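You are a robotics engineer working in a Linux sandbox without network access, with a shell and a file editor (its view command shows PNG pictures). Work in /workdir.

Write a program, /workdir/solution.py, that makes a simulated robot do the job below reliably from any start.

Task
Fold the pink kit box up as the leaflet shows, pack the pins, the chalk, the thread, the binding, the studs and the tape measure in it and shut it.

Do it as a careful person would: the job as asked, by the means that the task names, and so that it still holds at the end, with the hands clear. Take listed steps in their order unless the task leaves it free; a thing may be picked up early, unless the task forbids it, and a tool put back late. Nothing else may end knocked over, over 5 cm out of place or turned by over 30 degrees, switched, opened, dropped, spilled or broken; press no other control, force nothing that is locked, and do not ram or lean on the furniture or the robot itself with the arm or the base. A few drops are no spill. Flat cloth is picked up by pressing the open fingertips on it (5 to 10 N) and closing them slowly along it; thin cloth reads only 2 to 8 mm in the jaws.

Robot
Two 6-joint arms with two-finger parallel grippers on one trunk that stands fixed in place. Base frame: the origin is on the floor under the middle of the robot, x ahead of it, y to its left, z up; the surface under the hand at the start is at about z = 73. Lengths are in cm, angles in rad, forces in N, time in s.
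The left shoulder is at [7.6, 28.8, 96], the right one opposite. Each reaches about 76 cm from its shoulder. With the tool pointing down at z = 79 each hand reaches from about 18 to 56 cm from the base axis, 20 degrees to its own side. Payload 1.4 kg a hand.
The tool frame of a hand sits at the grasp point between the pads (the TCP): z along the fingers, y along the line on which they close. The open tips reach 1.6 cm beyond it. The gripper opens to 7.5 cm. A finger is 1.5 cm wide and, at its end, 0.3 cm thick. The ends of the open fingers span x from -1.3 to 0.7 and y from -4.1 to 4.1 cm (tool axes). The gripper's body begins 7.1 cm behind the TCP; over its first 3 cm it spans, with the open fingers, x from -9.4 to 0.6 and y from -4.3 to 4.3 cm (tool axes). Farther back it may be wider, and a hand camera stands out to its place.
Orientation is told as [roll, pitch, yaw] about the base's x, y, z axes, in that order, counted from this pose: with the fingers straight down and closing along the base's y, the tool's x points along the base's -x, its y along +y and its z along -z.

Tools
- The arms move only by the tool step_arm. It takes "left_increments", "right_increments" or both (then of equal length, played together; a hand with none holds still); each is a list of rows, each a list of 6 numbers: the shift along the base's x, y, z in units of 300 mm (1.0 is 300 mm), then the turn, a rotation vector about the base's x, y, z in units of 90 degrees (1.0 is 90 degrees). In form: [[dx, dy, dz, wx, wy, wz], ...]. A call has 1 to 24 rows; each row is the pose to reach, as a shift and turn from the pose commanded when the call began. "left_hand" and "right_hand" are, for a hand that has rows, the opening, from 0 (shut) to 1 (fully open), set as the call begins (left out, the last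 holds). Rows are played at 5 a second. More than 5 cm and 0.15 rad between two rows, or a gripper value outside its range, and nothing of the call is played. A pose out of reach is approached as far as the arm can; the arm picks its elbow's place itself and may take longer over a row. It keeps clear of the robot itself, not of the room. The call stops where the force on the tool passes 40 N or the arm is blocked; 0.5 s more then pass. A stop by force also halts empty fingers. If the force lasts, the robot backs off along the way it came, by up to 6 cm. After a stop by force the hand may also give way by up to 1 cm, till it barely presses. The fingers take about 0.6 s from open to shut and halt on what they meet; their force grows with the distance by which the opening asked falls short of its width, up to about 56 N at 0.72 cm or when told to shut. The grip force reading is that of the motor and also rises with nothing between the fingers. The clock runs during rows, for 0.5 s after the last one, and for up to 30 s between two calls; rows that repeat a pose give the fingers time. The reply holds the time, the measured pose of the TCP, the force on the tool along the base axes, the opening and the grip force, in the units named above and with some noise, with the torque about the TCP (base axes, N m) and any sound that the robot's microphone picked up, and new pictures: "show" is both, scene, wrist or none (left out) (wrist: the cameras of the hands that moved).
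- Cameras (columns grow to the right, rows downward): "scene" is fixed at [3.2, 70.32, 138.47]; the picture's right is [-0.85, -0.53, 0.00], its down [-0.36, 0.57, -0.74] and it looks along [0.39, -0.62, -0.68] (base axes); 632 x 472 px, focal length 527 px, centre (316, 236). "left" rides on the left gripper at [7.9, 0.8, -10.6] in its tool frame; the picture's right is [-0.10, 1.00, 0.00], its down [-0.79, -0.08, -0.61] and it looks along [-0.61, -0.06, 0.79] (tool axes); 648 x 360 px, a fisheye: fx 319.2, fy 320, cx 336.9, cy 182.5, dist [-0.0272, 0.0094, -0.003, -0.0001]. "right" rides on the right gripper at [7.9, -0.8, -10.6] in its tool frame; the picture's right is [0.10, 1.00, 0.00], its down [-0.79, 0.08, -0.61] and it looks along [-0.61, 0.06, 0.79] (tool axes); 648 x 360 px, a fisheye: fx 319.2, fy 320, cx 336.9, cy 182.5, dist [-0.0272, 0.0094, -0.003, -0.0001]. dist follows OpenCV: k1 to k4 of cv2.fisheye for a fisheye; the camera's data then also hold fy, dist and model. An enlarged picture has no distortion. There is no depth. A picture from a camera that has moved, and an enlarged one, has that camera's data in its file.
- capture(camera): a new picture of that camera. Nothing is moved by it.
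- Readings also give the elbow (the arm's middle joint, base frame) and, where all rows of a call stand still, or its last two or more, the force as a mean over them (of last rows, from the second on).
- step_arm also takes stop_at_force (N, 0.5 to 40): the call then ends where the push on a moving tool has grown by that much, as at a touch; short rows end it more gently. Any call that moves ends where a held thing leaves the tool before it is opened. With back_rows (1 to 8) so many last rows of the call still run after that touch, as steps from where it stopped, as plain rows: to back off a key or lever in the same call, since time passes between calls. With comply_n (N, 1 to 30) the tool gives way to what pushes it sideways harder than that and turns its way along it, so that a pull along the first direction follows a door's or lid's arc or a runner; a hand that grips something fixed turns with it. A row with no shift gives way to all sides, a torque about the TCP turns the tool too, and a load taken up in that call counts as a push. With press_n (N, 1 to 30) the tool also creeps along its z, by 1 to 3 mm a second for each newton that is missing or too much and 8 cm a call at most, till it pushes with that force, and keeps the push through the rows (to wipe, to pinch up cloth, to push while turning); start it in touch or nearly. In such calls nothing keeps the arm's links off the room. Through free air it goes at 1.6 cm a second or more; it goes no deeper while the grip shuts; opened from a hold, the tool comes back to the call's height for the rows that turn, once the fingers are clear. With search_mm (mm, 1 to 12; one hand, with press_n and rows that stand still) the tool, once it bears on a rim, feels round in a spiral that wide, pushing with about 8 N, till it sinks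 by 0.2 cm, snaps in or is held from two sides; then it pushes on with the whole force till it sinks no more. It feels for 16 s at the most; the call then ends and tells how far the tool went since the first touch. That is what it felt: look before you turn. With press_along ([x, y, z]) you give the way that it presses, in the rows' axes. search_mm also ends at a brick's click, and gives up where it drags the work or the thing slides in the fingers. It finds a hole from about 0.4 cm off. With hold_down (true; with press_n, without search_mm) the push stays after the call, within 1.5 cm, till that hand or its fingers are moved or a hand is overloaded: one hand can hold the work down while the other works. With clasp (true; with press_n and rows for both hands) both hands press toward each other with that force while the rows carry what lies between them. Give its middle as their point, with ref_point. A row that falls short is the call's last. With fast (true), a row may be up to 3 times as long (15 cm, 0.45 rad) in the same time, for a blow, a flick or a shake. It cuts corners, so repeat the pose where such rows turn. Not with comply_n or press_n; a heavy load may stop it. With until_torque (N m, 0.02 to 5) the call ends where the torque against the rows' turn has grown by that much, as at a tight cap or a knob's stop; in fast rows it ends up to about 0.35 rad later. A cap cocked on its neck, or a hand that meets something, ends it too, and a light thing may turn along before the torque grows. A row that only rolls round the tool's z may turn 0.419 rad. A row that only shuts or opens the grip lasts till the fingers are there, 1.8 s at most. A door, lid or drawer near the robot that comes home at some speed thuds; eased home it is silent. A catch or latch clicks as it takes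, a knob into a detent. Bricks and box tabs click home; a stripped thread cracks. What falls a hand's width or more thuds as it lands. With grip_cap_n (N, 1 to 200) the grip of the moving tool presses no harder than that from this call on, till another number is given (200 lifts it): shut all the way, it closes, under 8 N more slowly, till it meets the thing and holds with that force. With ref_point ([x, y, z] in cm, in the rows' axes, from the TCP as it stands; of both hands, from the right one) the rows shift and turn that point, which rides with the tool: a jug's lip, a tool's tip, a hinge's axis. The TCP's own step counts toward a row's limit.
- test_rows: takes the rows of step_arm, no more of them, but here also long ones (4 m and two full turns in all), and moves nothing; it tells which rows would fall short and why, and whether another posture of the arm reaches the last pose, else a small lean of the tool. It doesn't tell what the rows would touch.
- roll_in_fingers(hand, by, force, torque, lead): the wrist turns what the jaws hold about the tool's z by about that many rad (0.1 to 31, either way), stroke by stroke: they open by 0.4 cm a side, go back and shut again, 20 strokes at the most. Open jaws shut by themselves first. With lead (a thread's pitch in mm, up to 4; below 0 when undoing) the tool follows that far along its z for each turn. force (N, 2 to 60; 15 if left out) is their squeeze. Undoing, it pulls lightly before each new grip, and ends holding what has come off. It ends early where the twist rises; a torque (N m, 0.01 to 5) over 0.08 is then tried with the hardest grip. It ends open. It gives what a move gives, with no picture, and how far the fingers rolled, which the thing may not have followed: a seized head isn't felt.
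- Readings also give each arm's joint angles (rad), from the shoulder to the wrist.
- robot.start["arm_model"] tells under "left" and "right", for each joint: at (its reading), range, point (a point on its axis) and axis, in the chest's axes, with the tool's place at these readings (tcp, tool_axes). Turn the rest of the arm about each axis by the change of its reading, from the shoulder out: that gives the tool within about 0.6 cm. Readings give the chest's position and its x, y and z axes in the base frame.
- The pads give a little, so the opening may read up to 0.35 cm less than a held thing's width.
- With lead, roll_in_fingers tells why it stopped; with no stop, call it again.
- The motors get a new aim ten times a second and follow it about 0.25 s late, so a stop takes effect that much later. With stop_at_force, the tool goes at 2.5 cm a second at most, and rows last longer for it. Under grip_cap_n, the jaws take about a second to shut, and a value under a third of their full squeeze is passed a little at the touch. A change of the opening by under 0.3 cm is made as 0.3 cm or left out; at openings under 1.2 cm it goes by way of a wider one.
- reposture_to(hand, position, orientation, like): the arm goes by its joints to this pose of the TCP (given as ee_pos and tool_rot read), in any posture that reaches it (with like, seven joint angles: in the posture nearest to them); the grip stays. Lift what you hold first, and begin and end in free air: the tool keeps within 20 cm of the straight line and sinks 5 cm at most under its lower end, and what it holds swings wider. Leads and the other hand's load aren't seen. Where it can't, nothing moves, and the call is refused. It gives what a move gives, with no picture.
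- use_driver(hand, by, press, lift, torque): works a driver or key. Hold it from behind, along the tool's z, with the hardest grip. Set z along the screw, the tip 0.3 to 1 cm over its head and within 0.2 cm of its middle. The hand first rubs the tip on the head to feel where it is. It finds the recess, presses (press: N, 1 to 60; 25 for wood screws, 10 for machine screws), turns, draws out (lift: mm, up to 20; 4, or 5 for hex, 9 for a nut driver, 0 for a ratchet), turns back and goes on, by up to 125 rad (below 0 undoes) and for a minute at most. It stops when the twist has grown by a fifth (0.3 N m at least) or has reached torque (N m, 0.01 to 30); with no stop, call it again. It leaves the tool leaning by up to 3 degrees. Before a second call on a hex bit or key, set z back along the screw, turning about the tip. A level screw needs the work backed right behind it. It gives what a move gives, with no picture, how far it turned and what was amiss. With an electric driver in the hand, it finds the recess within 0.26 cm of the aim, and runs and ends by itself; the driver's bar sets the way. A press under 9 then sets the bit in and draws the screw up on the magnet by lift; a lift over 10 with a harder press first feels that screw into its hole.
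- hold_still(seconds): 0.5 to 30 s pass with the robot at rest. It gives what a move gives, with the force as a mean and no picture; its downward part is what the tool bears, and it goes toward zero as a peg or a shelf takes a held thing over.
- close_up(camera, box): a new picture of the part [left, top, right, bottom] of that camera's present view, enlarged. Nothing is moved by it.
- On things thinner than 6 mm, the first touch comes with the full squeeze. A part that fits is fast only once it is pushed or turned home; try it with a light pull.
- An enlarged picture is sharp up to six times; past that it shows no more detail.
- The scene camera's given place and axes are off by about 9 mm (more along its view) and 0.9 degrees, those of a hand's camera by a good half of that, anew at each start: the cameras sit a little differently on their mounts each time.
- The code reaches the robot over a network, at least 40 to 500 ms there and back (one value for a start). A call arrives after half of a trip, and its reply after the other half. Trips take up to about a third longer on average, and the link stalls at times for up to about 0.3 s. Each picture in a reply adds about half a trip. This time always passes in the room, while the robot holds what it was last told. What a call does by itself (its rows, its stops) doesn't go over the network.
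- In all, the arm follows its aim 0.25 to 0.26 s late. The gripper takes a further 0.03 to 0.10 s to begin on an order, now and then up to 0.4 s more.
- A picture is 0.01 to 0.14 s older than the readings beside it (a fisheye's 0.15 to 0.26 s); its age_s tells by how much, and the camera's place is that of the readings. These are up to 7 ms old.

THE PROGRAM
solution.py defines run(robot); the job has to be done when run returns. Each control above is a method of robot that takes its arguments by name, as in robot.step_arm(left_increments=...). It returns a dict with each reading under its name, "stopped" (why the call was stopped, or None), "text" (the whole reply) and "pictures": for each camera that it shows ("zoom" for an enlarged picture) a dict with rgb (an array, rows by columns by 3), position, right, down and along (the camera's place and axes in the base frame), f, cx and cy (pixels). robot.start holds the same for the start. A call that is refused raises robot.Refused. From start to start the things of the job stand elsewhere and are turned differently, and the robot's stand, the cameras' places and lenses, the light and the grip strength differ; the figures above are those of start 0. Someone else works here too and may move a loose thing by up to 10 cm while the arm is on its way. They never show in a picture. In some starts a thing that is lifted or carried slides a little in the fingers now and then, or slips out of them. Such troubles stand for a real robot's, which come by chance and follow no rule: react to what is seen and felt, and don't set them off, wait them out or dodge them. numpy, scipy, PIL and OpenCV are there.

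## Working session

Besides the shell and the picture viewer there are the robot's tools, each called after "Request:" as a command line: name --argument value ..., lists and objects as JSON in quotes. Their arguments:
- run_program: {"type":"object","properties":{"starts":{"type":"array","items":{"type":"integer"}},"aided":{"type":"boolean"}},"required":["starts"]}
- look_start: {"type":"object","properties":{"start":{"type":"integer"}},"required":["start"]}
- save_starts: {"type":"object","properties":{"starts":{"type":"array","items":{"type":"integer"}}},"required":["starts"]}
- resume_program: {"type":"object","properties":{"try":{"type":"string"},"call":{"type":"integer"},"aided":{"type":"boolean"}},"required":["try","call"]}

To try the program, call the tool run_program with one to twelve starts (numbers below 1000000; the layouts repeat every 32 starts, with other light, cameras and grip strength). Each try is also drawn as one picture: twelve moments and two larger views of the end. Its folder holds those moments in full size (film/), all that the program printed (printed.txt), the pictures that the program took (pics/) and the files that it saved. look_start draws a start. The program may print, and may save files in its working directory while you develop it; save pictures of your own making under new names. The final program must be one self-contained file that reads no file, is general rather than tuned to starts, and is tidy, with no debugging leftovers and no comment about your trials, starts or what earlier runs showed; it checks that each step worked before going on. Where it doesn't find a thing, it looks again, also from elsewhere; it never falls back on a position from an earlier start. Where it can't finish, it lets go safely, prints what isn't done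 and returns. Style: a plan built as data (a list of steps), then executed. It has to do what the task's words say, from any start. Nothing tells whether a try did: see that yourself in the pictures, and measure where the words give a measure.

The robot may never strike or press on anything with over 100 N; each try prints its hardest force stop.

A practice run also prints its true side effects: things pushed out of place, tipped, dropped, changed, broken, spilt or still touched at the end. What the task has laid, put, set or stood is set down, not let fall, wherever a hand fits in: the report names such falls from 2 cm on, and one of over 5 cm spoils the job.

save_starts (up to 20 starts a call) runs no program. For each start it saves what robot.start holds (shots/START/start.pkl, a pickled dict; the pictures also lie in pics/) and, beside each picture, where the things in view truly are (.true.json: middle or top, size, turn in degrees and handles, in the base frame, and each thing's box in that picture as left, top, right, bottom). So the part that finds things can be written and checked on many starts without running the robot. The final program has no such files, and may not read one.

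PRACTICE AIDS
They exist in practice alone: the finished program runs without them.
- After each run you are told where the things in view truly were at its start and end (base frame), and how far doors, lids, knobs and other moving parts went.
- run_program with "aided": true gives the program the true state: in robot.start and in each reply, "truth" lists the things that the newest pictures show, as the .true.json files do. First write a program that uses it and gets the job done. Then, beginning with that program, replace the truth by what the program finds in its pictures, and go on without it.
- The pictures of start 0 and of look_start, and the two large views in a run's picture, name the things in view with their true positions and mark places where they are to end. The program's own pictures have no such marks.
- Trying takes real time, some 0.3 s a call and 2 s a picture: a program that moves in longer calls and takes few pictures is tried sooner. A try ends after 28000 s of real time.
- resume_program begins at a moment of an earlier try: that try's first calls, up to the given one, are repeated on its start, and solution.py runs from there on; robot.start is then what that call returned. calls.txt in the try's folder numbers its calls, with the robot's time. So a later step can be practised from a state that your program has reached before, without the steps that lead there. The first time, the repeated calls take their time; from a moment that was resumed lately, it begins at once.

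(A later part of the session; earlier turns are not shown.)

```bash
cd /workdir && cat src/g_site.py src/k_plan.py
```

```text
# ---------------------------------------------------------------- hands on the card

@dataclass(frozen=True)
class Section:
    """An upright plane across a crease, in the box's frame: u runs outward from the origin, v up from the table.

    The jaws close within this plane, the camera is on one side of it, and the tool may be pitched out of it.
    """
    origin: tuple
    outward: tuple
    facing: int = 1
    pitch: float = 0

    @classmethod
    def across(cls, crease, facing, pitch=0, along=0.0):
        """At a crease of the flat blank, shifted along it toward the camera's side."""
        panel = BLANK[crease]
        return cls(tuple(panel.hinge + along * facing * np.array(panel.outward)[::-1] * (-1, 1)), panel.outward, facing, pitch)

    def vector(self, uv):
        return np.array((*self.outward, 0.0)) * uv[0] + UP * uv[1]

    def tip(self, uv, tilt, off=0.0, force=(0, 0), bearing=None):
        """The wrist tilted outward, and at uv the point between the fingertips, or that off cm farther out.

        The force acts there too, unless bearing says how far out it does.
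        """
        axes = axes_of(self.vector(-polar(90 - tilt)), self.facing * np.cross(UP, self.vector((1, 0)))) @ rot(Y, self.pitch)
        place = (*self.origin, 0) + self.vector(uv - off * polar(-tilt)) - TIP * axes[:, 2]
        outer = axes[:, 1] @ self.vector(polar(-tilt))
        return Aim(pose(place, axes), self.vector(force), np.array([0, outer * (off if bearing is None else bearing), TIP]))

    def grip(self, angle, radius, press=0):
        """Holding by its faces a flap that stands at this angle, and pressing its crease onto the table."""
        aim = self.tip((0, CARD / 2) + radius * polar(angle), 90 - angle, force=(0, -press))
        return replace(aim, point=((*self.origin, 0) - aim.pose[:3, 3]) @ aim.pose[:3, :3])


@dataclass(frozen=True)
class Grasp:
    """The left hand taking a flap of this length, at rest at this angle, by its faces."""
    section: Section
    length: float
    rest: float

    @property
    def tilt(self):
        return float(np.clip(66 - self.rest, 0, 40))

    @property
    def overlap(self):
        lowest = 0.45 + 0.75 * abs(np.sin(np.radians(self.section.pitch)))
        return min(2.2, (self.length * polar(self.rest)[1] - lowest) / polar(self.tilt)[0])

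    @property
    def radius(self):
        return self.length - self.overlap - 0.3 * min(1, abs(90 - self.tilt - self.rest) / 28)

    def scoop(self, out, width=3.3):
        """The outer finger reaching under the flap's edge, so far out from it."""
        tip = self.length * polar(self.rest) - self.overlap * polar(90 - self.tilt) + (0.15 + out, 0)
        return self.section.tip(tip, self.tilt, width / 2)

    def at(self, angle, press=0):
        return self.section.grip(angle, self.radius, press)

    def above(self):
        return self.scoop(1.1).backed(6)

    def aims(self):
        return [self.above(), self.scoop(1.1), self.at(90 - self.tilt, 4)]

    def take(self, rig):
        """From above, close the jaws on the flap."""
        if self.overlap < 0.4:
            raise Trouble('the flap lies too flat')
        rig.follow('left', [self.scoop(1.1).backed(3)], pace=1.5, width=3.3, free=True)
        rig.follow('left', [self.scoop(1.1), self.scoop(0.1)], pace=0.7)
        rig.follow('left', [self.scoop(0.1, 1.5)], width=1.5, cap=40)
        rig.follow('left', [self.at(90 - self.tilt)], pace=0.6, width=0, rest=4)
        rig.feel_card('the flap is not between the jaws')

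    def swing(self, rig, start, end):
        rig.follow('left', [self.at(angle, 5) for angle in np.linspace(start, end, int(abs(end - start) / 6) + 2)])
        rig.feel_card('the flap has slipped out')

    def let_go(self, rig, angle, rest):
        """Open as far as the flap springs back from this angle, and draw off it."""
        rig.follow('left', [self.at(angle)], pace=0.8)
        rig.grip('left', max(3, 2 * self.length * abs(polar(angle - rest)[1]) + 1.2), rest=3)
        rig.follow('left', [self.at(angle).backed(6)], pace=2, rest=2)


PITCHES = 0, 10, -10, 20, -20, 30, -30


# ---------------------------------------------------------------- where to work

EASY, FIT = 2.0, 0.7
# The share of an aim's force that must be reached; the right hand only holds down.
NEEDED = {'left': 1.0, 'right': 0.68}
LIFTED = 17


def merit(rating):
    """What it is worth, in terms of a route's cost, that the step at hand is rated so."""
    return np.where(rating > 0, np.interp(rating, (0, FIT, EASY), (-600, 0, 90)), -np.inf)


@dataclass(frozen=True)
class Way:
    """A way to do a step: its choice, the aims in the box's frame that the hands must reach, and its drawback.

    With points to hold, the right hand presses the box down at one of them, in a stance found for the purpose.
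    With the poses of the card's panels, a wrist that comes low has to keep clear of them,
    and they have to keep out of the room that is wanted: balls (x, y, z, radius) in the base frame.
    """
    choice: object
    left: list = ()
    right: list = ()
    drawback: float = 0
    hold: list = ()
    stance: Aim = None
    card: np.ndarray = None
    room: list = ()


class Site(Rig):
    """The rig, with the means to judge where the box should lie and to bring it there."""

    def __init__(self, robot):
        super().__init__(robot)
        self.tries, self.hindrances = Counter(), []

    def lenience(self, step):
        """The degrees by which a fold may fall short, once doing it again has not helped."""
        return 3 * max(0, self.tries[step] - 1)

    def balked(self, step, spots):
        """Whether an arm has been hindered in this step more than once with the box near each of the spots."""
        return sum(apart(spots, spot) < 6 for hindered, spot in self.hindrances if hindered == step) > 1

    def trunk_room(self, hand, q):
        """The gap to the trunk as the robot reckons it at these joint readings."""
        return trunk_gap(hand, twisted(chain(hand, q)[0], np.r_[-self.belief.x[SLOT[hand][10:13]], 0, 0, 0]))

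    def ease(self, hand, aim):
        """How comfortably an arm takes up each of a stack of aims; below 0 it cannot."""
        offsets = self.belief.x[SLOT[hand][:6]]
        q = joints(hand, aim.pose) - offsets
        ease = 10 * joint_room(q)
        near = ease > 0
        aim = replace(aim, pose=aim.pose[near], force=np.broadcast_to(aim.force, (len(near), 3))[near])
        limits = [ease[near], self.trunk_room(hand, q[near]) - 0.8, self.room_gap(balls(hand, aim.pose), BALLS[:, 3]) + 1]
        if aim.force.any():
            q, lean = aim.leaning(hand)
            limits += [10 * joint_room(q - offsets) + 0.7, self.trunk_room(hand, q - offsets) - 0.3, MAX_LEAN + 0.7 - NEEDED[hand] * lean]
        ease[near] = np.min(limits, 0)
        return ease

    def wrist_ease(self, hand, T, frames, card):
        """How well the wrist's motor clears the table, the surroundings and the card, with the box at each of the frames."""
        motor = motor_balls(hand, *chain(hand, joints(hand, T))[1:])
        local = carried(np.linalg.inv(frames), motor)
        gaps = np.minimum(card_gap(card, local), local[..., 2]).min(-1) - MOTOR
        return np.minimum(gaps - 0.5, self.room_gap(motor, MOTOR))

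    def rate(self, way, frames, bar=0):
        """The least ease along a way, for the box lying at each of the frames; exact only where above the bar."""
        rating = np.full(len(frames), EASY)
        if len(way.hold):
            rating = np.minimum(rating, (68 - norm((carried(frames, way.hold) - SHOULDER['right'])[..., :2]).min(-1)) / 4)
        if len(way.room):
            rating = np.minimum(rating, (card_gap(way.card, carried(np.linalg.inv(frames), way.room[:, :3])) - way.room[:, 3]).min(-1))
        for hand in HANDS:
            for aim in getattr(way, hand)[::-1]:
                alive = rating > bar
                if alive.any():
                    rating[alive] = np.minimum(rating[alive], self.ease(hand, aim.within(frames[alive])))
                    if way.card is not None and aim.pose[2, 2] > -0.75:
                        alive = rating > bar
                        rating[alive] = np.minimum(rating[alive], self.wrist_ease(hand, frames[alive] @ aim.pose, frames[alive], way.card))
        return rating

    def rate_best(self, ways, frames):
        """For each of the frames, the rating of the best of these ways, less its drawback; 0 if none will do."""
        best = np.zeros(len(frames))
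        for way in ways:
            best = np.maximum(best, (1 - way.drawback) * self.rate(way, frames, best / (1 - way.drawback)))
        return best

    def find_stance(self, way, angles, frame):
        """How well the right hand can hold the box down clear of the card and the left arm, and the aim for it."""
        which, swing, tilt, roll = np.array(list(product(range(len(way.hold)), range(-60, 61, 20), range(10, 60, 9),
                                                         range(-120, 121, 30)))).T
        tips = carried(frame, way.hold)[which]
        ahead = tips - SHOULDER['right']
        ahead = np.c_[polar(np.degrees(np.arctan2(ahead[:, 1], ahead[:, 0])) + swing), 0 * swing]
        axes = axes_of(ahead * polar(tilt)[:, 1:] - UP * polar(tilt)[:, :1], -ahead) @ rot(UP, roll[:, None])
        aim = Aim(pose(tips - TIP * axes[..., 2], axes), -14 * UP)
        rating = np.minimum(self.ease('right', aim), self.ease('right', aim.shifted(8 * UP)))
        for refused in self.refused:
            rating[norm(balls('right', aim.pose) - balls('right', refused)).max(-1) < 5] = 0
        alive = np.flatnonzero(rating > 0)
        poses = np.linalg.inv(frame) @ aim.pose
        rating[alive] = np.minimum(rating[alive], 1.3 * (body_gap(poses[alive], angles, 0) - 0.5))
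        gap = np.where(rating > 0, 6.0, 0)
        for left in way.left:
            alive = np.flatnonzero(gap > 0)
            pressing = chain('right', replace(aim, pose=aim.pose[alive]).command('right'))[0]
            gap[alive] = np.minimum(gap[alive], arms_gap('right', np.array([aim.pose[alive], pressing]), frame @ left.pose).min(0))
        rating = np.minimum(rating, gap / 2)
        best = np.argmax(np.minimum(rating, 1.3) + gap / 8 - tilt / 200 - 0.03 * which - 9 * (rating <= 0))
        return rating[best], Aim(poses[best])

    def choose(self, ways, frame):
        """The best of these ways for the box lying there, and its rating."""
        rated = [((1 - way.drawback) * self.rate(way, frame[None])[0], way) for way in ways]
        best = 0, None
        for rating, way in sorted(rated, key=lambda pair: -pair[0])[:3]:
            if rating > best[0] and len(way.hold):
                ease, stance = self.find_stance(way, self.belief.angles, frame)
                rating, way = min(rating, ease), replace(way, stance=stance)
            if rating > best[0]:
                best = rating, way
        return best

    def leeway(self, spots):
        """For the box at each of the spots: its gap to the surroundings, or its want of support."""
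        rim = rim_points(fold(self.belief.angles))
        hull = cv2.convexHull(rim[:, :2].astype(np.float32))[:, 0]
        outline = np.r_[rim[::20], np.c_[hull, 0 * hull[:, 0]]]
        floor = np.c_[np.r_[[(0, 0)], BLANK['floor'].outline], np.zeros(5)]
        strays = [norm(PLANE[..., :2] - spot[:2]) - 5 for name, (spot, foot) in self.things.items() if not foot and name not in self.packed]
        clear = np.min([self.room.to_board, self.room.to_tall, norm(PLANE[..., :2]) - 14, *strays], 0)
        return np.concatenate([np.minimum(lookup(clear, carried(frames, outline)).min(-1),
                                          (lookup(self.room.to_edge, carried(frames, floor)) - (7, -3, -3, -3, -3)).min(-1))
                               for frames in map(lying, np.array_split(spots, 40))])

    def approach(self, hand, aim, width, way):
        """Fly to an aim over the box and look from there; follow the box if it has moved."""
        if not self.arms[OTHER[hand]].aim.force.any():
            self.park(OTHER[hand])
        for _ in range(3):
            self.fly(hand, aim.within(self.frame).pose, width, floor=3)
            shift = self.look(hand)
            if shift > 1 and self.rate(way, self.frame[None])[0] <= 0:
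                raise Trouble('the box has moved out of reach')
            if shift < 2:
                return
        raise Trouble('the box does not lie still')

    def hold_down(self, way, force):
        """Press the box onto the table with the right hand's shut fingers."""
        self.approach('right', way.stance.shifted(8 * UP), 0, way)
        self.follow('right', [way.stance.shifted(3 * UP), way.stance.shifted(1.8 * UP)], pace=1.8, free=True)
        try:
            self.follow('right', [way.stance, replace(way.stance, force=-force * UP)], pace=0.5)
        except Halted:
            if norm((self.local('right') - way.stance.pose)[:3, 3]) > 3:
                raise
            self.move('right', [Aim(self.tool('right'), -0.75 * force * UP)], pace=0.5)

    def rehearse(self, way):
        """Ask the robot whether the left arm can go this way beside the right one."""
        aims = [replace(aim, pose=self.belief.read_tool('left', aim.pose)) for aim in (aim.within(self.frame) for aim in way.left)]
        commands = np.array([chain('left', aim.command('left'))[0] for aim in aims])
        if 'other arm' in self.call('test_rows', left_increments=as_rows(self.arms['left'].command, commands))['text']:
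            raise Hindered('the arms would meet')

    def lift_holder(self, way):
        """Lift the right hand off the card, as high as the left arm leaves room for."""
        aims = [way.stance.shifted(height * UP) for height in range(3, 9)]
        clear = arms_gap('right', self.frame @ stacked(aims[1:]), self.tool('left')) > 3
        self.follow('right', [way.stance, aims[clear.cumprod().sum()]], pace=2)

    def handles(self):
        """The ways to move the box: by a side that stands up, or else by the fingertips pressed on its floor."""
        angles, ways = self.belief.angles, []
        for side, facing, pitch in product(('left side', 'right side'), (1, -1), PITCHES):
            grasp = Grasp(Section.across(side, facing, pitch, 1), WALL, angles[side])
            if grasp.rest > LIFTED and body_gap(grasp.at(90).pose, angles, CARD, [side]) > 0.6:
                ways.append(Way((side, grasp), [grasp.at(90).backed(6), grasp.at(90)], drawback=abs(pitch) / 100))
        if max(angles['left side'], angles['right side']) < 45:
            for y, turn in product((-5, 5), range(0, 360, 90)):
                drag = Section((0, y), tuple(polar(turn))).tip((0, CARD), 0, force=(0, -9))
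                ways.append(Way(None, [drag.shifted(7 * UP), drag], drawback=0.5))
        return ways

    def routes(self, handles):
        """A grid of free spots, and the cheapest route to each: nodes count the spots unheld, then held by each handle."""
< truncated lines 294-328 >
...), np.flatnonzero(np.isfinite(cost))
        worth = np.full(len(spots), -np.inf)
        worth[alive] = -cost[alive] - 500 * self.balked(steps[0], spots[alive])
        for k, step in enumerate(steps[:6]):
            rating = self.rate_best(step.ways(self, angles), frames[alive])
            worth[alive] += np.interp(rating, (0, FIT, EASY), (0, 70, 90)) if k else merit(rating)
            alive, angles = alive[rating > 0.5 * FIT], {**angles, **step.outcome}
        best = -np.inf, None
        for _ in range(25):
            spot = worth.argmax()
            if worth[spot] <= best[0]:
                break
            with_holder = worth[spot] + merit(self.choose(ways, frames[spot])[0]) - merit(self.rate_best(ways, frames[[spot]])[0])
            if with_holder > best[0]:
                best = with_holder, spot
            worth[norm(np.c_[spots[:, :2] - spots[spot, :2], wrap(spots[:, 2] - spots[spot, 2]) / 3]) < 5] = -np.inf
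        return best

    def first_leg(self, steps):
        """The handle and the spots for the first part of the way to a better place, or nothing if there is none."""
        handles = self.handles()
        spots, cost, came = self.routes(handles)
        nodes = [self.best_spot(spots, cost, steps)[1]]
        if nodes[0] is None:
            raise Trouble('there is no place at which it can be done')
        while came[nodes[-1]] >= 0:
            nodes.append(came[nodes[-1]])
        layers, places = np.divmod(nodes[-2::-1], len(spots))
        if len(layers):
            path = spots[places[:layers.argmin()]]
            path[:, 2] = np.unwrap(path[:, 2], period=360)
            path[1:-1] = (path[:-2] + path[1:-1] + path[2:]) / 3
            return handles[layers[0] - 1], path

    def slide(self, handle, path):
        """Slide the box over the table through these spots."""
        planned = self.belief.spot.copy()
        side, grasp = handle.choice or (None, None)
        self.approach('left', grasp.above() if grasp else handle.left[0], 3.3 if grasp else 6, handle)
        shift = self.belief.spot - planned
        if norm(shift * (1, 1, 0.3)) > 2:
            return
        frames = lying(path + np.linspace(1, 0, len(path))[:, None] * shift)
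        if grasp:
            grasp = replace(grasp, rest=self.belief.angles[side])
            grasp.take(self)
            grasp.swing(self, 90 - grasp.tilt, 90)
            self.move('left', [grasp.at(90, 0.5).within(T) for T in frames], pace=2)
            self.belief.expect_spot(path[-1])
            self.belief.expect({side: max(grasp.rest, 50)}, 4)
            grasp.let_go(self, 90, self.belief.angles[side])
        else:
            above, drag = handle.left
            self.follow('left', [drag.shifted(1.2 * UP), drag.shifted(0), drag], pace=0.5)
            pulls = 4 * unit(np.diff(frames[:, :3, 3], axis=0))
            self.move('left', [replace(drag.within(T), force=drag.force + pull) for T, pull in zip(frames[1:], pulls)], pace=1, rest=2)
            self.belief.expect_spot(path[-1], 2)
            self.follow('left', [drag.shifted(0), above], pace=1.5)
        self.look('left', 'scene')

    def prepare(self, steps):
        """Bring the box to where the first of these steps can be done, and return the way to do it."""
        for _ in range(7):
            rating, way = self.choose(steps[0].ways(self, self.belief.angles), self.frame)
            leg = (rating < FIT or self.balked(steps[0], self.belief.spot)) and self.first_leg(steps)
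            if not leg:
                break
            self.slide(*leg)
        if way is None:
            raise Trouble('the box does not lie where it can be worked on')
        return way


# ---------------------------------------------------------------- the job

class Bench(Site):
    """The site, with what is known of the things to pack."""

    def __init__(self, robot):
        super().__init__(robot)
        self.sights, self.load = [], None

    def foot_at(self, place):
        """The height above the table of what lies under a place."""
        if card_gap(self.belief.frames(), np.array([*place[:2], TABLE + CARD / 2])) < 0.1:
            return CARD
        return BOARD if self.room is None or lookup(self.room.to_board, place[None])[0] < 0 else 0

    def spot_thing(self, name, views, miss, within=14):
        """Note where these views show a thing, if any does; its yaw stays as near as it can to what it was."""
        fits = [fit for view in views for fit in find_thing(view, THINGS[name], self.foot_at)
                if fit[0] < miss and (name not in self.things or norm(fit[1][:2] - self.things[name][0][:2]) < within)]
        if not fits:
            return False
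        _, spot, foot = min(fits, key=lambda fit: fit[0])
        yaw = self.things[name][0][2] if name in self.things else 0
        self.things[name] = np.array([*spot[:2], yaw if THINGS[name].round else yaw + wrap(2 * (spot[2] - yaw)) / 2]), foot
        x, y, _ = carried(np.linalg.inv(self.frame), [(*spot[:2], TABLE)])[0]
        self.packed.pop(name, None)
        if abs(x) < 9.2 and abs(y) < 6.6:
            self.packed[name] = np.array([x, y, spot[2] - self.belief.spot[2]])
        return True

    def view(self, camera):
        shot = self.picture(camera)
        return self.belief.true_view(shot.view, shot.tool)

    def locate(self, name, hand, miss=0.3):
        """Measure where a thing and its near neighbours lie, and return whether the hand's camera shows it from where it is."""
        views = [self.view(hand)]
        if not self.spot_thing(name, views, miss):
            self.hunt(name)
            return False
        for other in THINGS:
            if other not in (name, *self.packed) and norm((self.things[other][0] - self.things[name][0])[:2]) < 8:
                self.spot_thing(other, views, 0.2)
        return True

    def hunt(self, name):
        """Look for a thing from above where it last was, then all over the table."""
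        targets = [self.things[name][0][:2]] if name in self.things else []
        for target in targets + [(x, y) for y in (-20, 0, 20, -35, 35) for x in (52, 32)]:
            hand = 'right' if target[1] < 5 else 'left'
            for _ in self.tour(hand, np.array(target), 1, (15,), 5):
                if self.spot_thing(name, [self.view(hand), self.view('scene')], 0.3, np.inf):
                    return
        raise Trouble(f'the {name} cannot be found')

    def viewpoints(self, hand, target, count, heights):
        """Poses, as unlike each other as may be, from which a hand's camera looks at a place on the table."""
        height, lean, azimuth, roll = np.array(list(product(heights, (0, 18, 36), range(0, 360, 45), range(0, 360, 30)))).T
        ahead = np.c_[polar(azimuth), 0 * azimuth]
        axes = axes_of(ahead * polar(lean)[:, 1:] - UP * polar(lean)[:, :1], -ahead) @ rot(UP, roll[:, None])
        eye, sight = axes @ (7.9, 0, -10.6), axes @ (-0.61, 0, 0.79)
        places = (*target, TABLE) - eye + sight * ((height + eye[:, 2]) / np.minimum(sight[:, 2], -0.1))[:, None]
        poses = pose(places, axes)[sight[:, 2] < -0.5]
        q = joints(hand, poses)
        poses = poses[(joint_room(q) > 0.15) & (abs(q[:, 0]) < 1.22) & (self.clearances(hand, poses).min(0) > 2.5)]
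        chosen, q = [], joints(hand, poses)
        novelty = -poses[:, 2, :3] @ (-0.61, 0, 0.79)
        for _ in range(min(count, len(poses))):
            chosen.append(novelty.argmax())
            novelty = norm(q[:, None] - q[chosen]).min(1)
        return poses[sorted(chosen, key=lambda k: q[k, 5])]

    def tour(self, hand, target, count, heights, floor):
        """Stop with the open hand at each viewpoint to which there is a free way."""
        self.park(OTHER[hand])
        for T in self.viewpoints(hand, target, count, heights):
            if self.flight(hand, T, floor)[0] > -1:
                self.fly(hand, T, JAWS, floor)
                yield

    def chart(self, *cameras):
        """Look at the box, and add the pictures to the map of the table and the things on it."""
        shots = [self.picture(camera) for camera in cameras]
        if not self.belief.spot.any():
            self.belief.expect_spot(self.search([self.belief], shots).belief.spot)
        self.see(shots)
        self.sights += [(self.belief.true_view(shot.view, shot.tool), shot.hidden) for shot in shots]
        for name in THINGS:
            self.spot_thing(name, [view for view, _ in self.sights[-len(shots):]], 0.2 if name in self.things else 0.5)
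        self.room = Room(self.sights, self.belief.frames(), np.array([spot[:2] for spot, _ in self.things.values()]))

    def learn_mount(self, hand):
        """Learn how a hand's camera sits, if the open fingers stand out well from what is behind them."""
        shot, trial = self.picture(hand), self.belief.copy()
        clear = trial.see_fingers(shot.view, shot.tool) > 0.68
        if clear:
            self.belief = trial
        return clear

    def survey(self):
        """Find everything, and learn the errors of the arms and cameras by viewing the flat blank from several sides."""
        unsure = [hand for hand in HANDS if not self.learn_mount(hand)]
        self.chart('scene', *HANDS)
        for hand in HANDS:
            self.park(hand)
        self.chart('scene')
        for hand in unsure:
            for _ in self.tour(hand, self.belief.spot[:2], 8, (13, 18), 6):
                if self.learn_mount(hand):
                    break
        for hand, y, count in (('right', 7, 4), ('left', -6, 3), ('left', 14, 3)):
            target = min(carried(self.frame, [(x, y + dy, 0) for x in (-6, 6) for dy in (-8, 8)])[:, :2],
                         key=lambda place: norm(place - SHOULDER[hand][:2]))
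            for _ in self.tour(hand, target, count, (9, 13), 4):
                self.chart(hand)
        for name in THINGS:
            if name not in self.things:
                self.hunt(name)

    def find_again(self, doubts):
        """Look at the box from high up with each hand in turn, and find it wherever it is."""
        shots = [self.picture(hand) for hand in HANDS for _ in self.tour(hand, self.belief.spot[:2], 2, (24, 28), 15)]
        self.park('right')
        self.see(shots + [self.picture('scene')], doubts)

    def retreat(self):
        """Put down what is carried, let go of the card and take both hands up and away, whichever can go first."""
        if self.load:
            self.load.put_back(self)
        for hand in 2 * HANDS:
            if not self.parked(hand):
                with suppress(Trouble):
                    here = Aim(self.tool(hand))
                    self.move(hand, [here], pace=2, width=max(3, self.width(hand) + 1), rest=2)
                    if self.clearances(hand, here.pose)[2:].min() < 2:
                        self.move(hand, [here.backed(4), here.backed(4).shifted(4 * UP)], pace=1.5)
                with suppress(Trouble):
                    self.park(hand)


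def lid_steps(sides, slack):
    """The steps that stand the lid's wings and flap up, with a slack on the angles that will do."""
    plan = []
    for side in sides:
        plan += [Prise(f'{side} wing', 1.0), Fold(f'{side} wing', 156, 87 - slack)]
    return plan + [Prise('lid flap', 1.0), Fold('lid flap', 102, 52 - slack)]


def make_plan(first, second):
    """The leaflet's steps, then the packing, then the lid; first and second name the two sides."""
    on_lid = tuple(product((0, 6, -6), (13, 20, 4)))
    at_the_ends, on_flap = ((0, -3), (0, 26), (7, 22), (-7, 22), (5, -3), (-5, -3)), ((7, 30), (-7, 30))
    plan = []
    for side in (first, second):
        plan += [Prise(f'{side} side', 1.2), Fold(f'{side} side', 146, 76)]
    plan += [Ear(f'{side} front ear', on_lid, 16) for side in (first, second)]
    plan += [Prise('inner wall', 0.4, 37), RaiseFront(), RollOver()]
    plan += [Ear(f'{side} back ear', at_the_ends + on_flap, 10) for side in (first, second)]
    plan += lid_steps((first, second), 0)
    # The back ears are checked once more while there is room in the box to overbend them.
    plan += [Ear(f'{side} back ear', at_the_ends, 10) for side in (first, second)]
    for name in THINGS:
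        plan += [Fetch(name), Pack(name)]
    # What has to fit into the tray is checked once more while the lid still lies flat.
    return plan + lid_steps((first, second), 8) + [SquareEars(), CreaseLid(), Shut()]


def prospect(rig, plan):
    """The worth of the best places at which to lift the plan's first side, and then to fold it."""
    trial, total = copy(rig), 0
    for k in (0, 1):
        spots, cost, _ = trial.routes(trial.handles())
        worth, spot = trial.best_spot(spots, cost, plan[k:2])
        if spot is None:
            return -np.inf
        total += worth
        trial.belief = trial.belief.supposing(plan[k].outcome)
        trial.belief.expect_spot(spots[spot])
    return total


def best_plan(rig):
    """The plan that begins with the side that is easier to get at; where neither is easy, more of the table is charted first."""
    plans = make_plan('left', 'right'), make_plan('right', 'left')
    prospects = [prospect(rig, plan) for plan in plans]
    if max(prospects) < -500:
        for target in ((16, 45), (14, 65)):
            for _ in rig.tour('left', np.array(target), 2, (15, 20), 6):
                rig.chart('left', 'scene')
        prospects = [prospect(rig, plan) for plan in plans]
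    return plans[np.argmax(prospects)]


def execute(rig, plan, at=0):
    """Do each step until it is seen to be done, going back to the one before if that has come undone."""
    while at < len(plan):
        step = plan[at]
        if step.done(rig):
            at += 1
        elif at and not plan[at - 1].done(rig):
            at -= 1
        elif rig.tries[step] == step.tries:
            return plan[at:]
        else:
            rig.tries[step] += 1
            rig.worked |= Counter(step.outcome)
            try:
                step.perform(rig, rig.prepare([step] + [later for later in plan[at + 1:] if not later.done(rig)]))
            except Exception as trouble:
                print(f'While {step}: {trouble}')
                if isinstance(trouble, Hindered):
                    rig.hindrances.append((step, rig.belief.spot))
                recover(rig, step)
    return []


def recover(rig, step):
    for _ in range(3):
        try:
            rig.retreat()
            rig.belief.loosen(0.7, 2, 4)
            rig.find_again(step.halfway)
            return
        except Trouble as trouble:
            print(f'While drawing back: {trouble}')


def run(robot):
    rig = Bench(robot)
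    try:
        rig.survey()
        left = execute(rig, best_plan(rig))
    except Exception as trouble:
        left = [f'the job as a whole ({trouble})']
    with suppress(Trouble):
        rig.retreat()
    print('Not done: ' + ', '.join(map(str, left)) if left else 'The box is folded, packed and shut.')
```

```bash
cd /workdir && wc -l runs/125_start292/calls.txt && tail -130 runs/125_start292/calls.txt | cut -c1-230; ls runs/125_start292/pics | tail -40; cat pc; cat pz
```

```text
452 runs/125_start292/calls.txt
323 813.1 s step_arm
324 814.7 s step_arm
325 815.9 s step_arm
326 819.1 s step_arm
327 820.1 s step_arm
328 821.7 s step_arm
329 823.5 s step_arm
330 823.6 s capture
331 823.8 s capture
332 830.8 s step_arm
333 830.9 s capture
334 832.5 s step_arm
335 834.7 s step_arm
336 835.6 s step_arm
337 837.2 s step_arm
338 838.5 s step_arm
339 841.1 s step_arm
340 842.1 s step_arm
341 843.7 s step_arm
342 845.5 s step_arm
343 845.5 s capture
344 845.7 s capture
345 853.5 s step_arm
346 858.9 s step_arm
347 861.1 s step_arm
348 861.2 s capture
349 863.0 s step_arm
350 868.2 s step_arm
351 872.9 s step_arm
352 873.0 s capture
353 874.0 s test_rows
354 875.2 s step_arm
355 877.4 s step_arm
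356 878.4 s step_arm
357 880.4 s step_arm
358 883.7 s step_arm
359 894.2 s hold_still
360 896.3 s step_arm
361 897.7 s step_arm
362 899.5 s step_arm
363 902.3 s step_arm
364 902.4 s capture
365 902.5 s capture
366 911.4 s step_arm
367 914.4 s step_arm
368 914.5 s capture
369 916.3 s step_arm
370 921.5 s step_arm
371 925.4 s step_arm
372 925.4 s capture
373 925.7 s test_rows
374 927.1 s step_arm
375 929.3 s step_arm
376 931.1 s step_arm
377 933.8 s step_arm
378 934.8 s step_arm
379 936.8 s step_arm
380 940.0 s step_arm
381 950.6 s hold_still
382 952.6 s step_arm
383 954.0 s step_arm
384 955.8 s step_arm
385 958.6 s step_arm
386 958.7 s capture
387 958.8 s capture
388 964.7 s step_arm
389 965.9 s step_arm
390 966.0 s capture
391 967.7 s step_arm
392 973.0 s step_arm
393 976.6 s step_arm
394 976.7 s capture
395 977.0 s test_rows
396 978.4 s step_arm
397 980.6 s step_arm
398 981.6 s step_arm
399 983.6 s step_arm
400 986.8 s step_arm
401 997.4 s hold_still
402 999.4 s step_arm
403 1000.8 s step_arm
404 1002.6 s step_arm
405 1005.4 s step_arm
406 1005.5 s capture
407 1005.6 s capture
408 1011.8 s step_arm
409 1013.0 s step_arm
410 1013.1 s capture
411 1014.9 s step_arm
412 1020.1 s step_arm
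413 1023.8 s step_arm
414 1023.9 s capture
415 1024.1 s test_rows
416 1025.5 s step_arm
417 1027.7 s step_arm
418 1028.7 s step_arm
419 1030.7 s step_arm
420 1034.0 s step_arm
421 1044.6 s hold_still
422 1046.6 s step_arm
423 1048.0 s step_arm
424 1049.8 s step_arm
425 1052.6 s step_arm
426 1052.7 s capture
427 1052.8 s capture
428 1059.0 s step_arm
429 1060.4 s step_arm
430 1060.5 s capture
431 1063.1 s step_arm
432 1068.3 s step_arm
433 1071.8 s step_arm
434 1071.8 s capture
435 1072.1 s test_rows
436 1073.5 s step_arm
437 1075.7 s step_arm
438 1076.9 s step_arm
439 1078.9 s step_arm
440 1082.2 s step_arm
441 1092.7 s hold_still
442 1094.8 s step_arm
443 1096.2 s step_arm
444 1098.0 s step_arm
445 1100.8 s step_arm
446 1100.8 s capture
447 1101.0 s capture
448 1102.8 s step_arm
449 1106.2 s step_arm
450 1107.4 s step_arm
451 1113.1 s step_arm
452 1115.2 s step_arm
386_right.json
386_right.png
390_left.json
390_left.png
403_left.json
403_left.png
404_right.json
404_right.png
407_right.json
407_right.png
411_left.json
411_left.png
426_left.json
426_left.png
427_right.json
427_right.png
430_right.json
430_right.png
434_left.json
434_left.png
447_left.json
447_left.png
448_right.json
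448_right.png
451_right.json
451_right.png
455_left.json
455_left.png
467_left.json
467_left.png
468_right.json
468_right.png
472_right.json
472_right.png
476_left.json
476_left.png
488_left.json
488_left.png
489_right.json
489_right.png
#!/usr/bin/env python3
# pc RUN from to : picture numbers with their call numbers and times (whole runs only)
import sys,glob
d=glob.glob('/workdir/runs/'+sys.argv[1].replace('_','_start'))[0]
T=[l.split()[:2] for l in open(d+'/calls.txt') if 'capture' in l or 'close_up' in l]; F=[f.split('/')[-1][:-4] for f in sorted(glob.glob(d+'/pics/*.png'),key=lambda f:int(f.split('/')[-1].split('_')[0])) if '/000_' not in f]
print(' | '.join(f'{f} c{c} {t}' for (c,t),f in zip(T[-len(F):],F) if int(sys.argv[2])<=int(f.split('_')[0])<=int(sys.argv[3])))
#!/usr/bin/env python3
# pz FILE... : tile any pictures into /tmp/a.png (2 or 3 a row)
import sys,cv2,os,numpy as np
if os.path.exists('/tmp/a.png'): os.remove('/tmp/a.png')
ims=[]; n=int(os.environ.get('N',2)); W=int(os.environ.get('S',640))
for f in sys.argv[1:]:
    i=cv2.imread(f); H=W*3//4; s=min(W/i.shape[1],H/len(i)); i=cv2.resize(i,None,fx=s,fy=s,interpolation=cv2.INTER_AREA)[:H,:W]; i=cv2.copyMakeBorder(i,0,H-len(i),0,W-i.shape[1],0); cv2.putText(i,f.split('/')[-1][:-4],(5,20),0,.6,(0,255,0),2); ims.append(i)
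ims+=[0*ims[0]]*(-len(ims)%n); cv2.imwrite('/tmp/a.png',np.vstack([np.hstack(ims[i:i+n]) for i in range(0,len(ims),n)]))
```

```bash
cd /workdir && ls runs/125_start292/film; ls runs/125_start292/pics | grep png | tail -40 | tr '\n' ' '; ./pc 125_292 330 500; cd runs/125_start292/pics; N=3 S=560 ../../../pz 390_left.png 403_left.png 404_right.png 476_left.png 488_left.png 489_right.png
```

```text
00_0s.png
01_39s.png
02_110s.png
03_142s.png
04_218s.png
05_323s.png
06_469s.png
07_630s.png
08_736s.png
09_824s.png
10_1001s.png
11_1115s.png
291_left.png 292_scene.png 294_left.png 305_left.png 306_scene.png 308_left.png 317_left.png 319_left.png 329_left.png 331_left.png 340_left.png 344_left.png 355_left.png 356_scene.png 358_left.png 368_left.png 369_scene.png 371_left.png 381_left.png 382_scene.png 386_right.png 390_left.png 403_left.png 404_right.png 407_right.png 411_left.png 426_left.png 427_right.png 430_right.png 434_left.png 447_left.png 448_right.png 451_right.png 455_left.png 467_left.png 468_right.png 472_right.png 476_left.png 488_left.png 489_right.png 331_left c294 746.5 | 340_left c303 764.9 | 344_left c306 780.2 | 355_left c317 799.1 | 356_scene c318 799.3 | 358_left c320 807.7 | 368_left c330 823.6 | 369_scene c331 823.8 | 371_left c333 830.9 | 381_left c343 845.5 | 382_scene c344 845.7 | 386_right c348 861.2 | 390_left c352 873.0 | 403_left c364 902.4 | 404_right c365 902.5 | 407_right c368 914.5 | 411_left c372 925.4 | 426_left c386 958.7 | 427_right c387 958.8 | 430_right c390 966.0 | 434_left c394 976.7 | 447_left c406 1005.5 | 448_right c407 1005.6 | 451_right c410 1013.1 | 455_left c414 1023.9 | 467_left c426 1052.7 | 468_right c427 1052.8 | 472_right c430 1060.5 | 476_left c434 1071.8 | 488_left c446 1100.8 | 489_right c447 1101.0
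```

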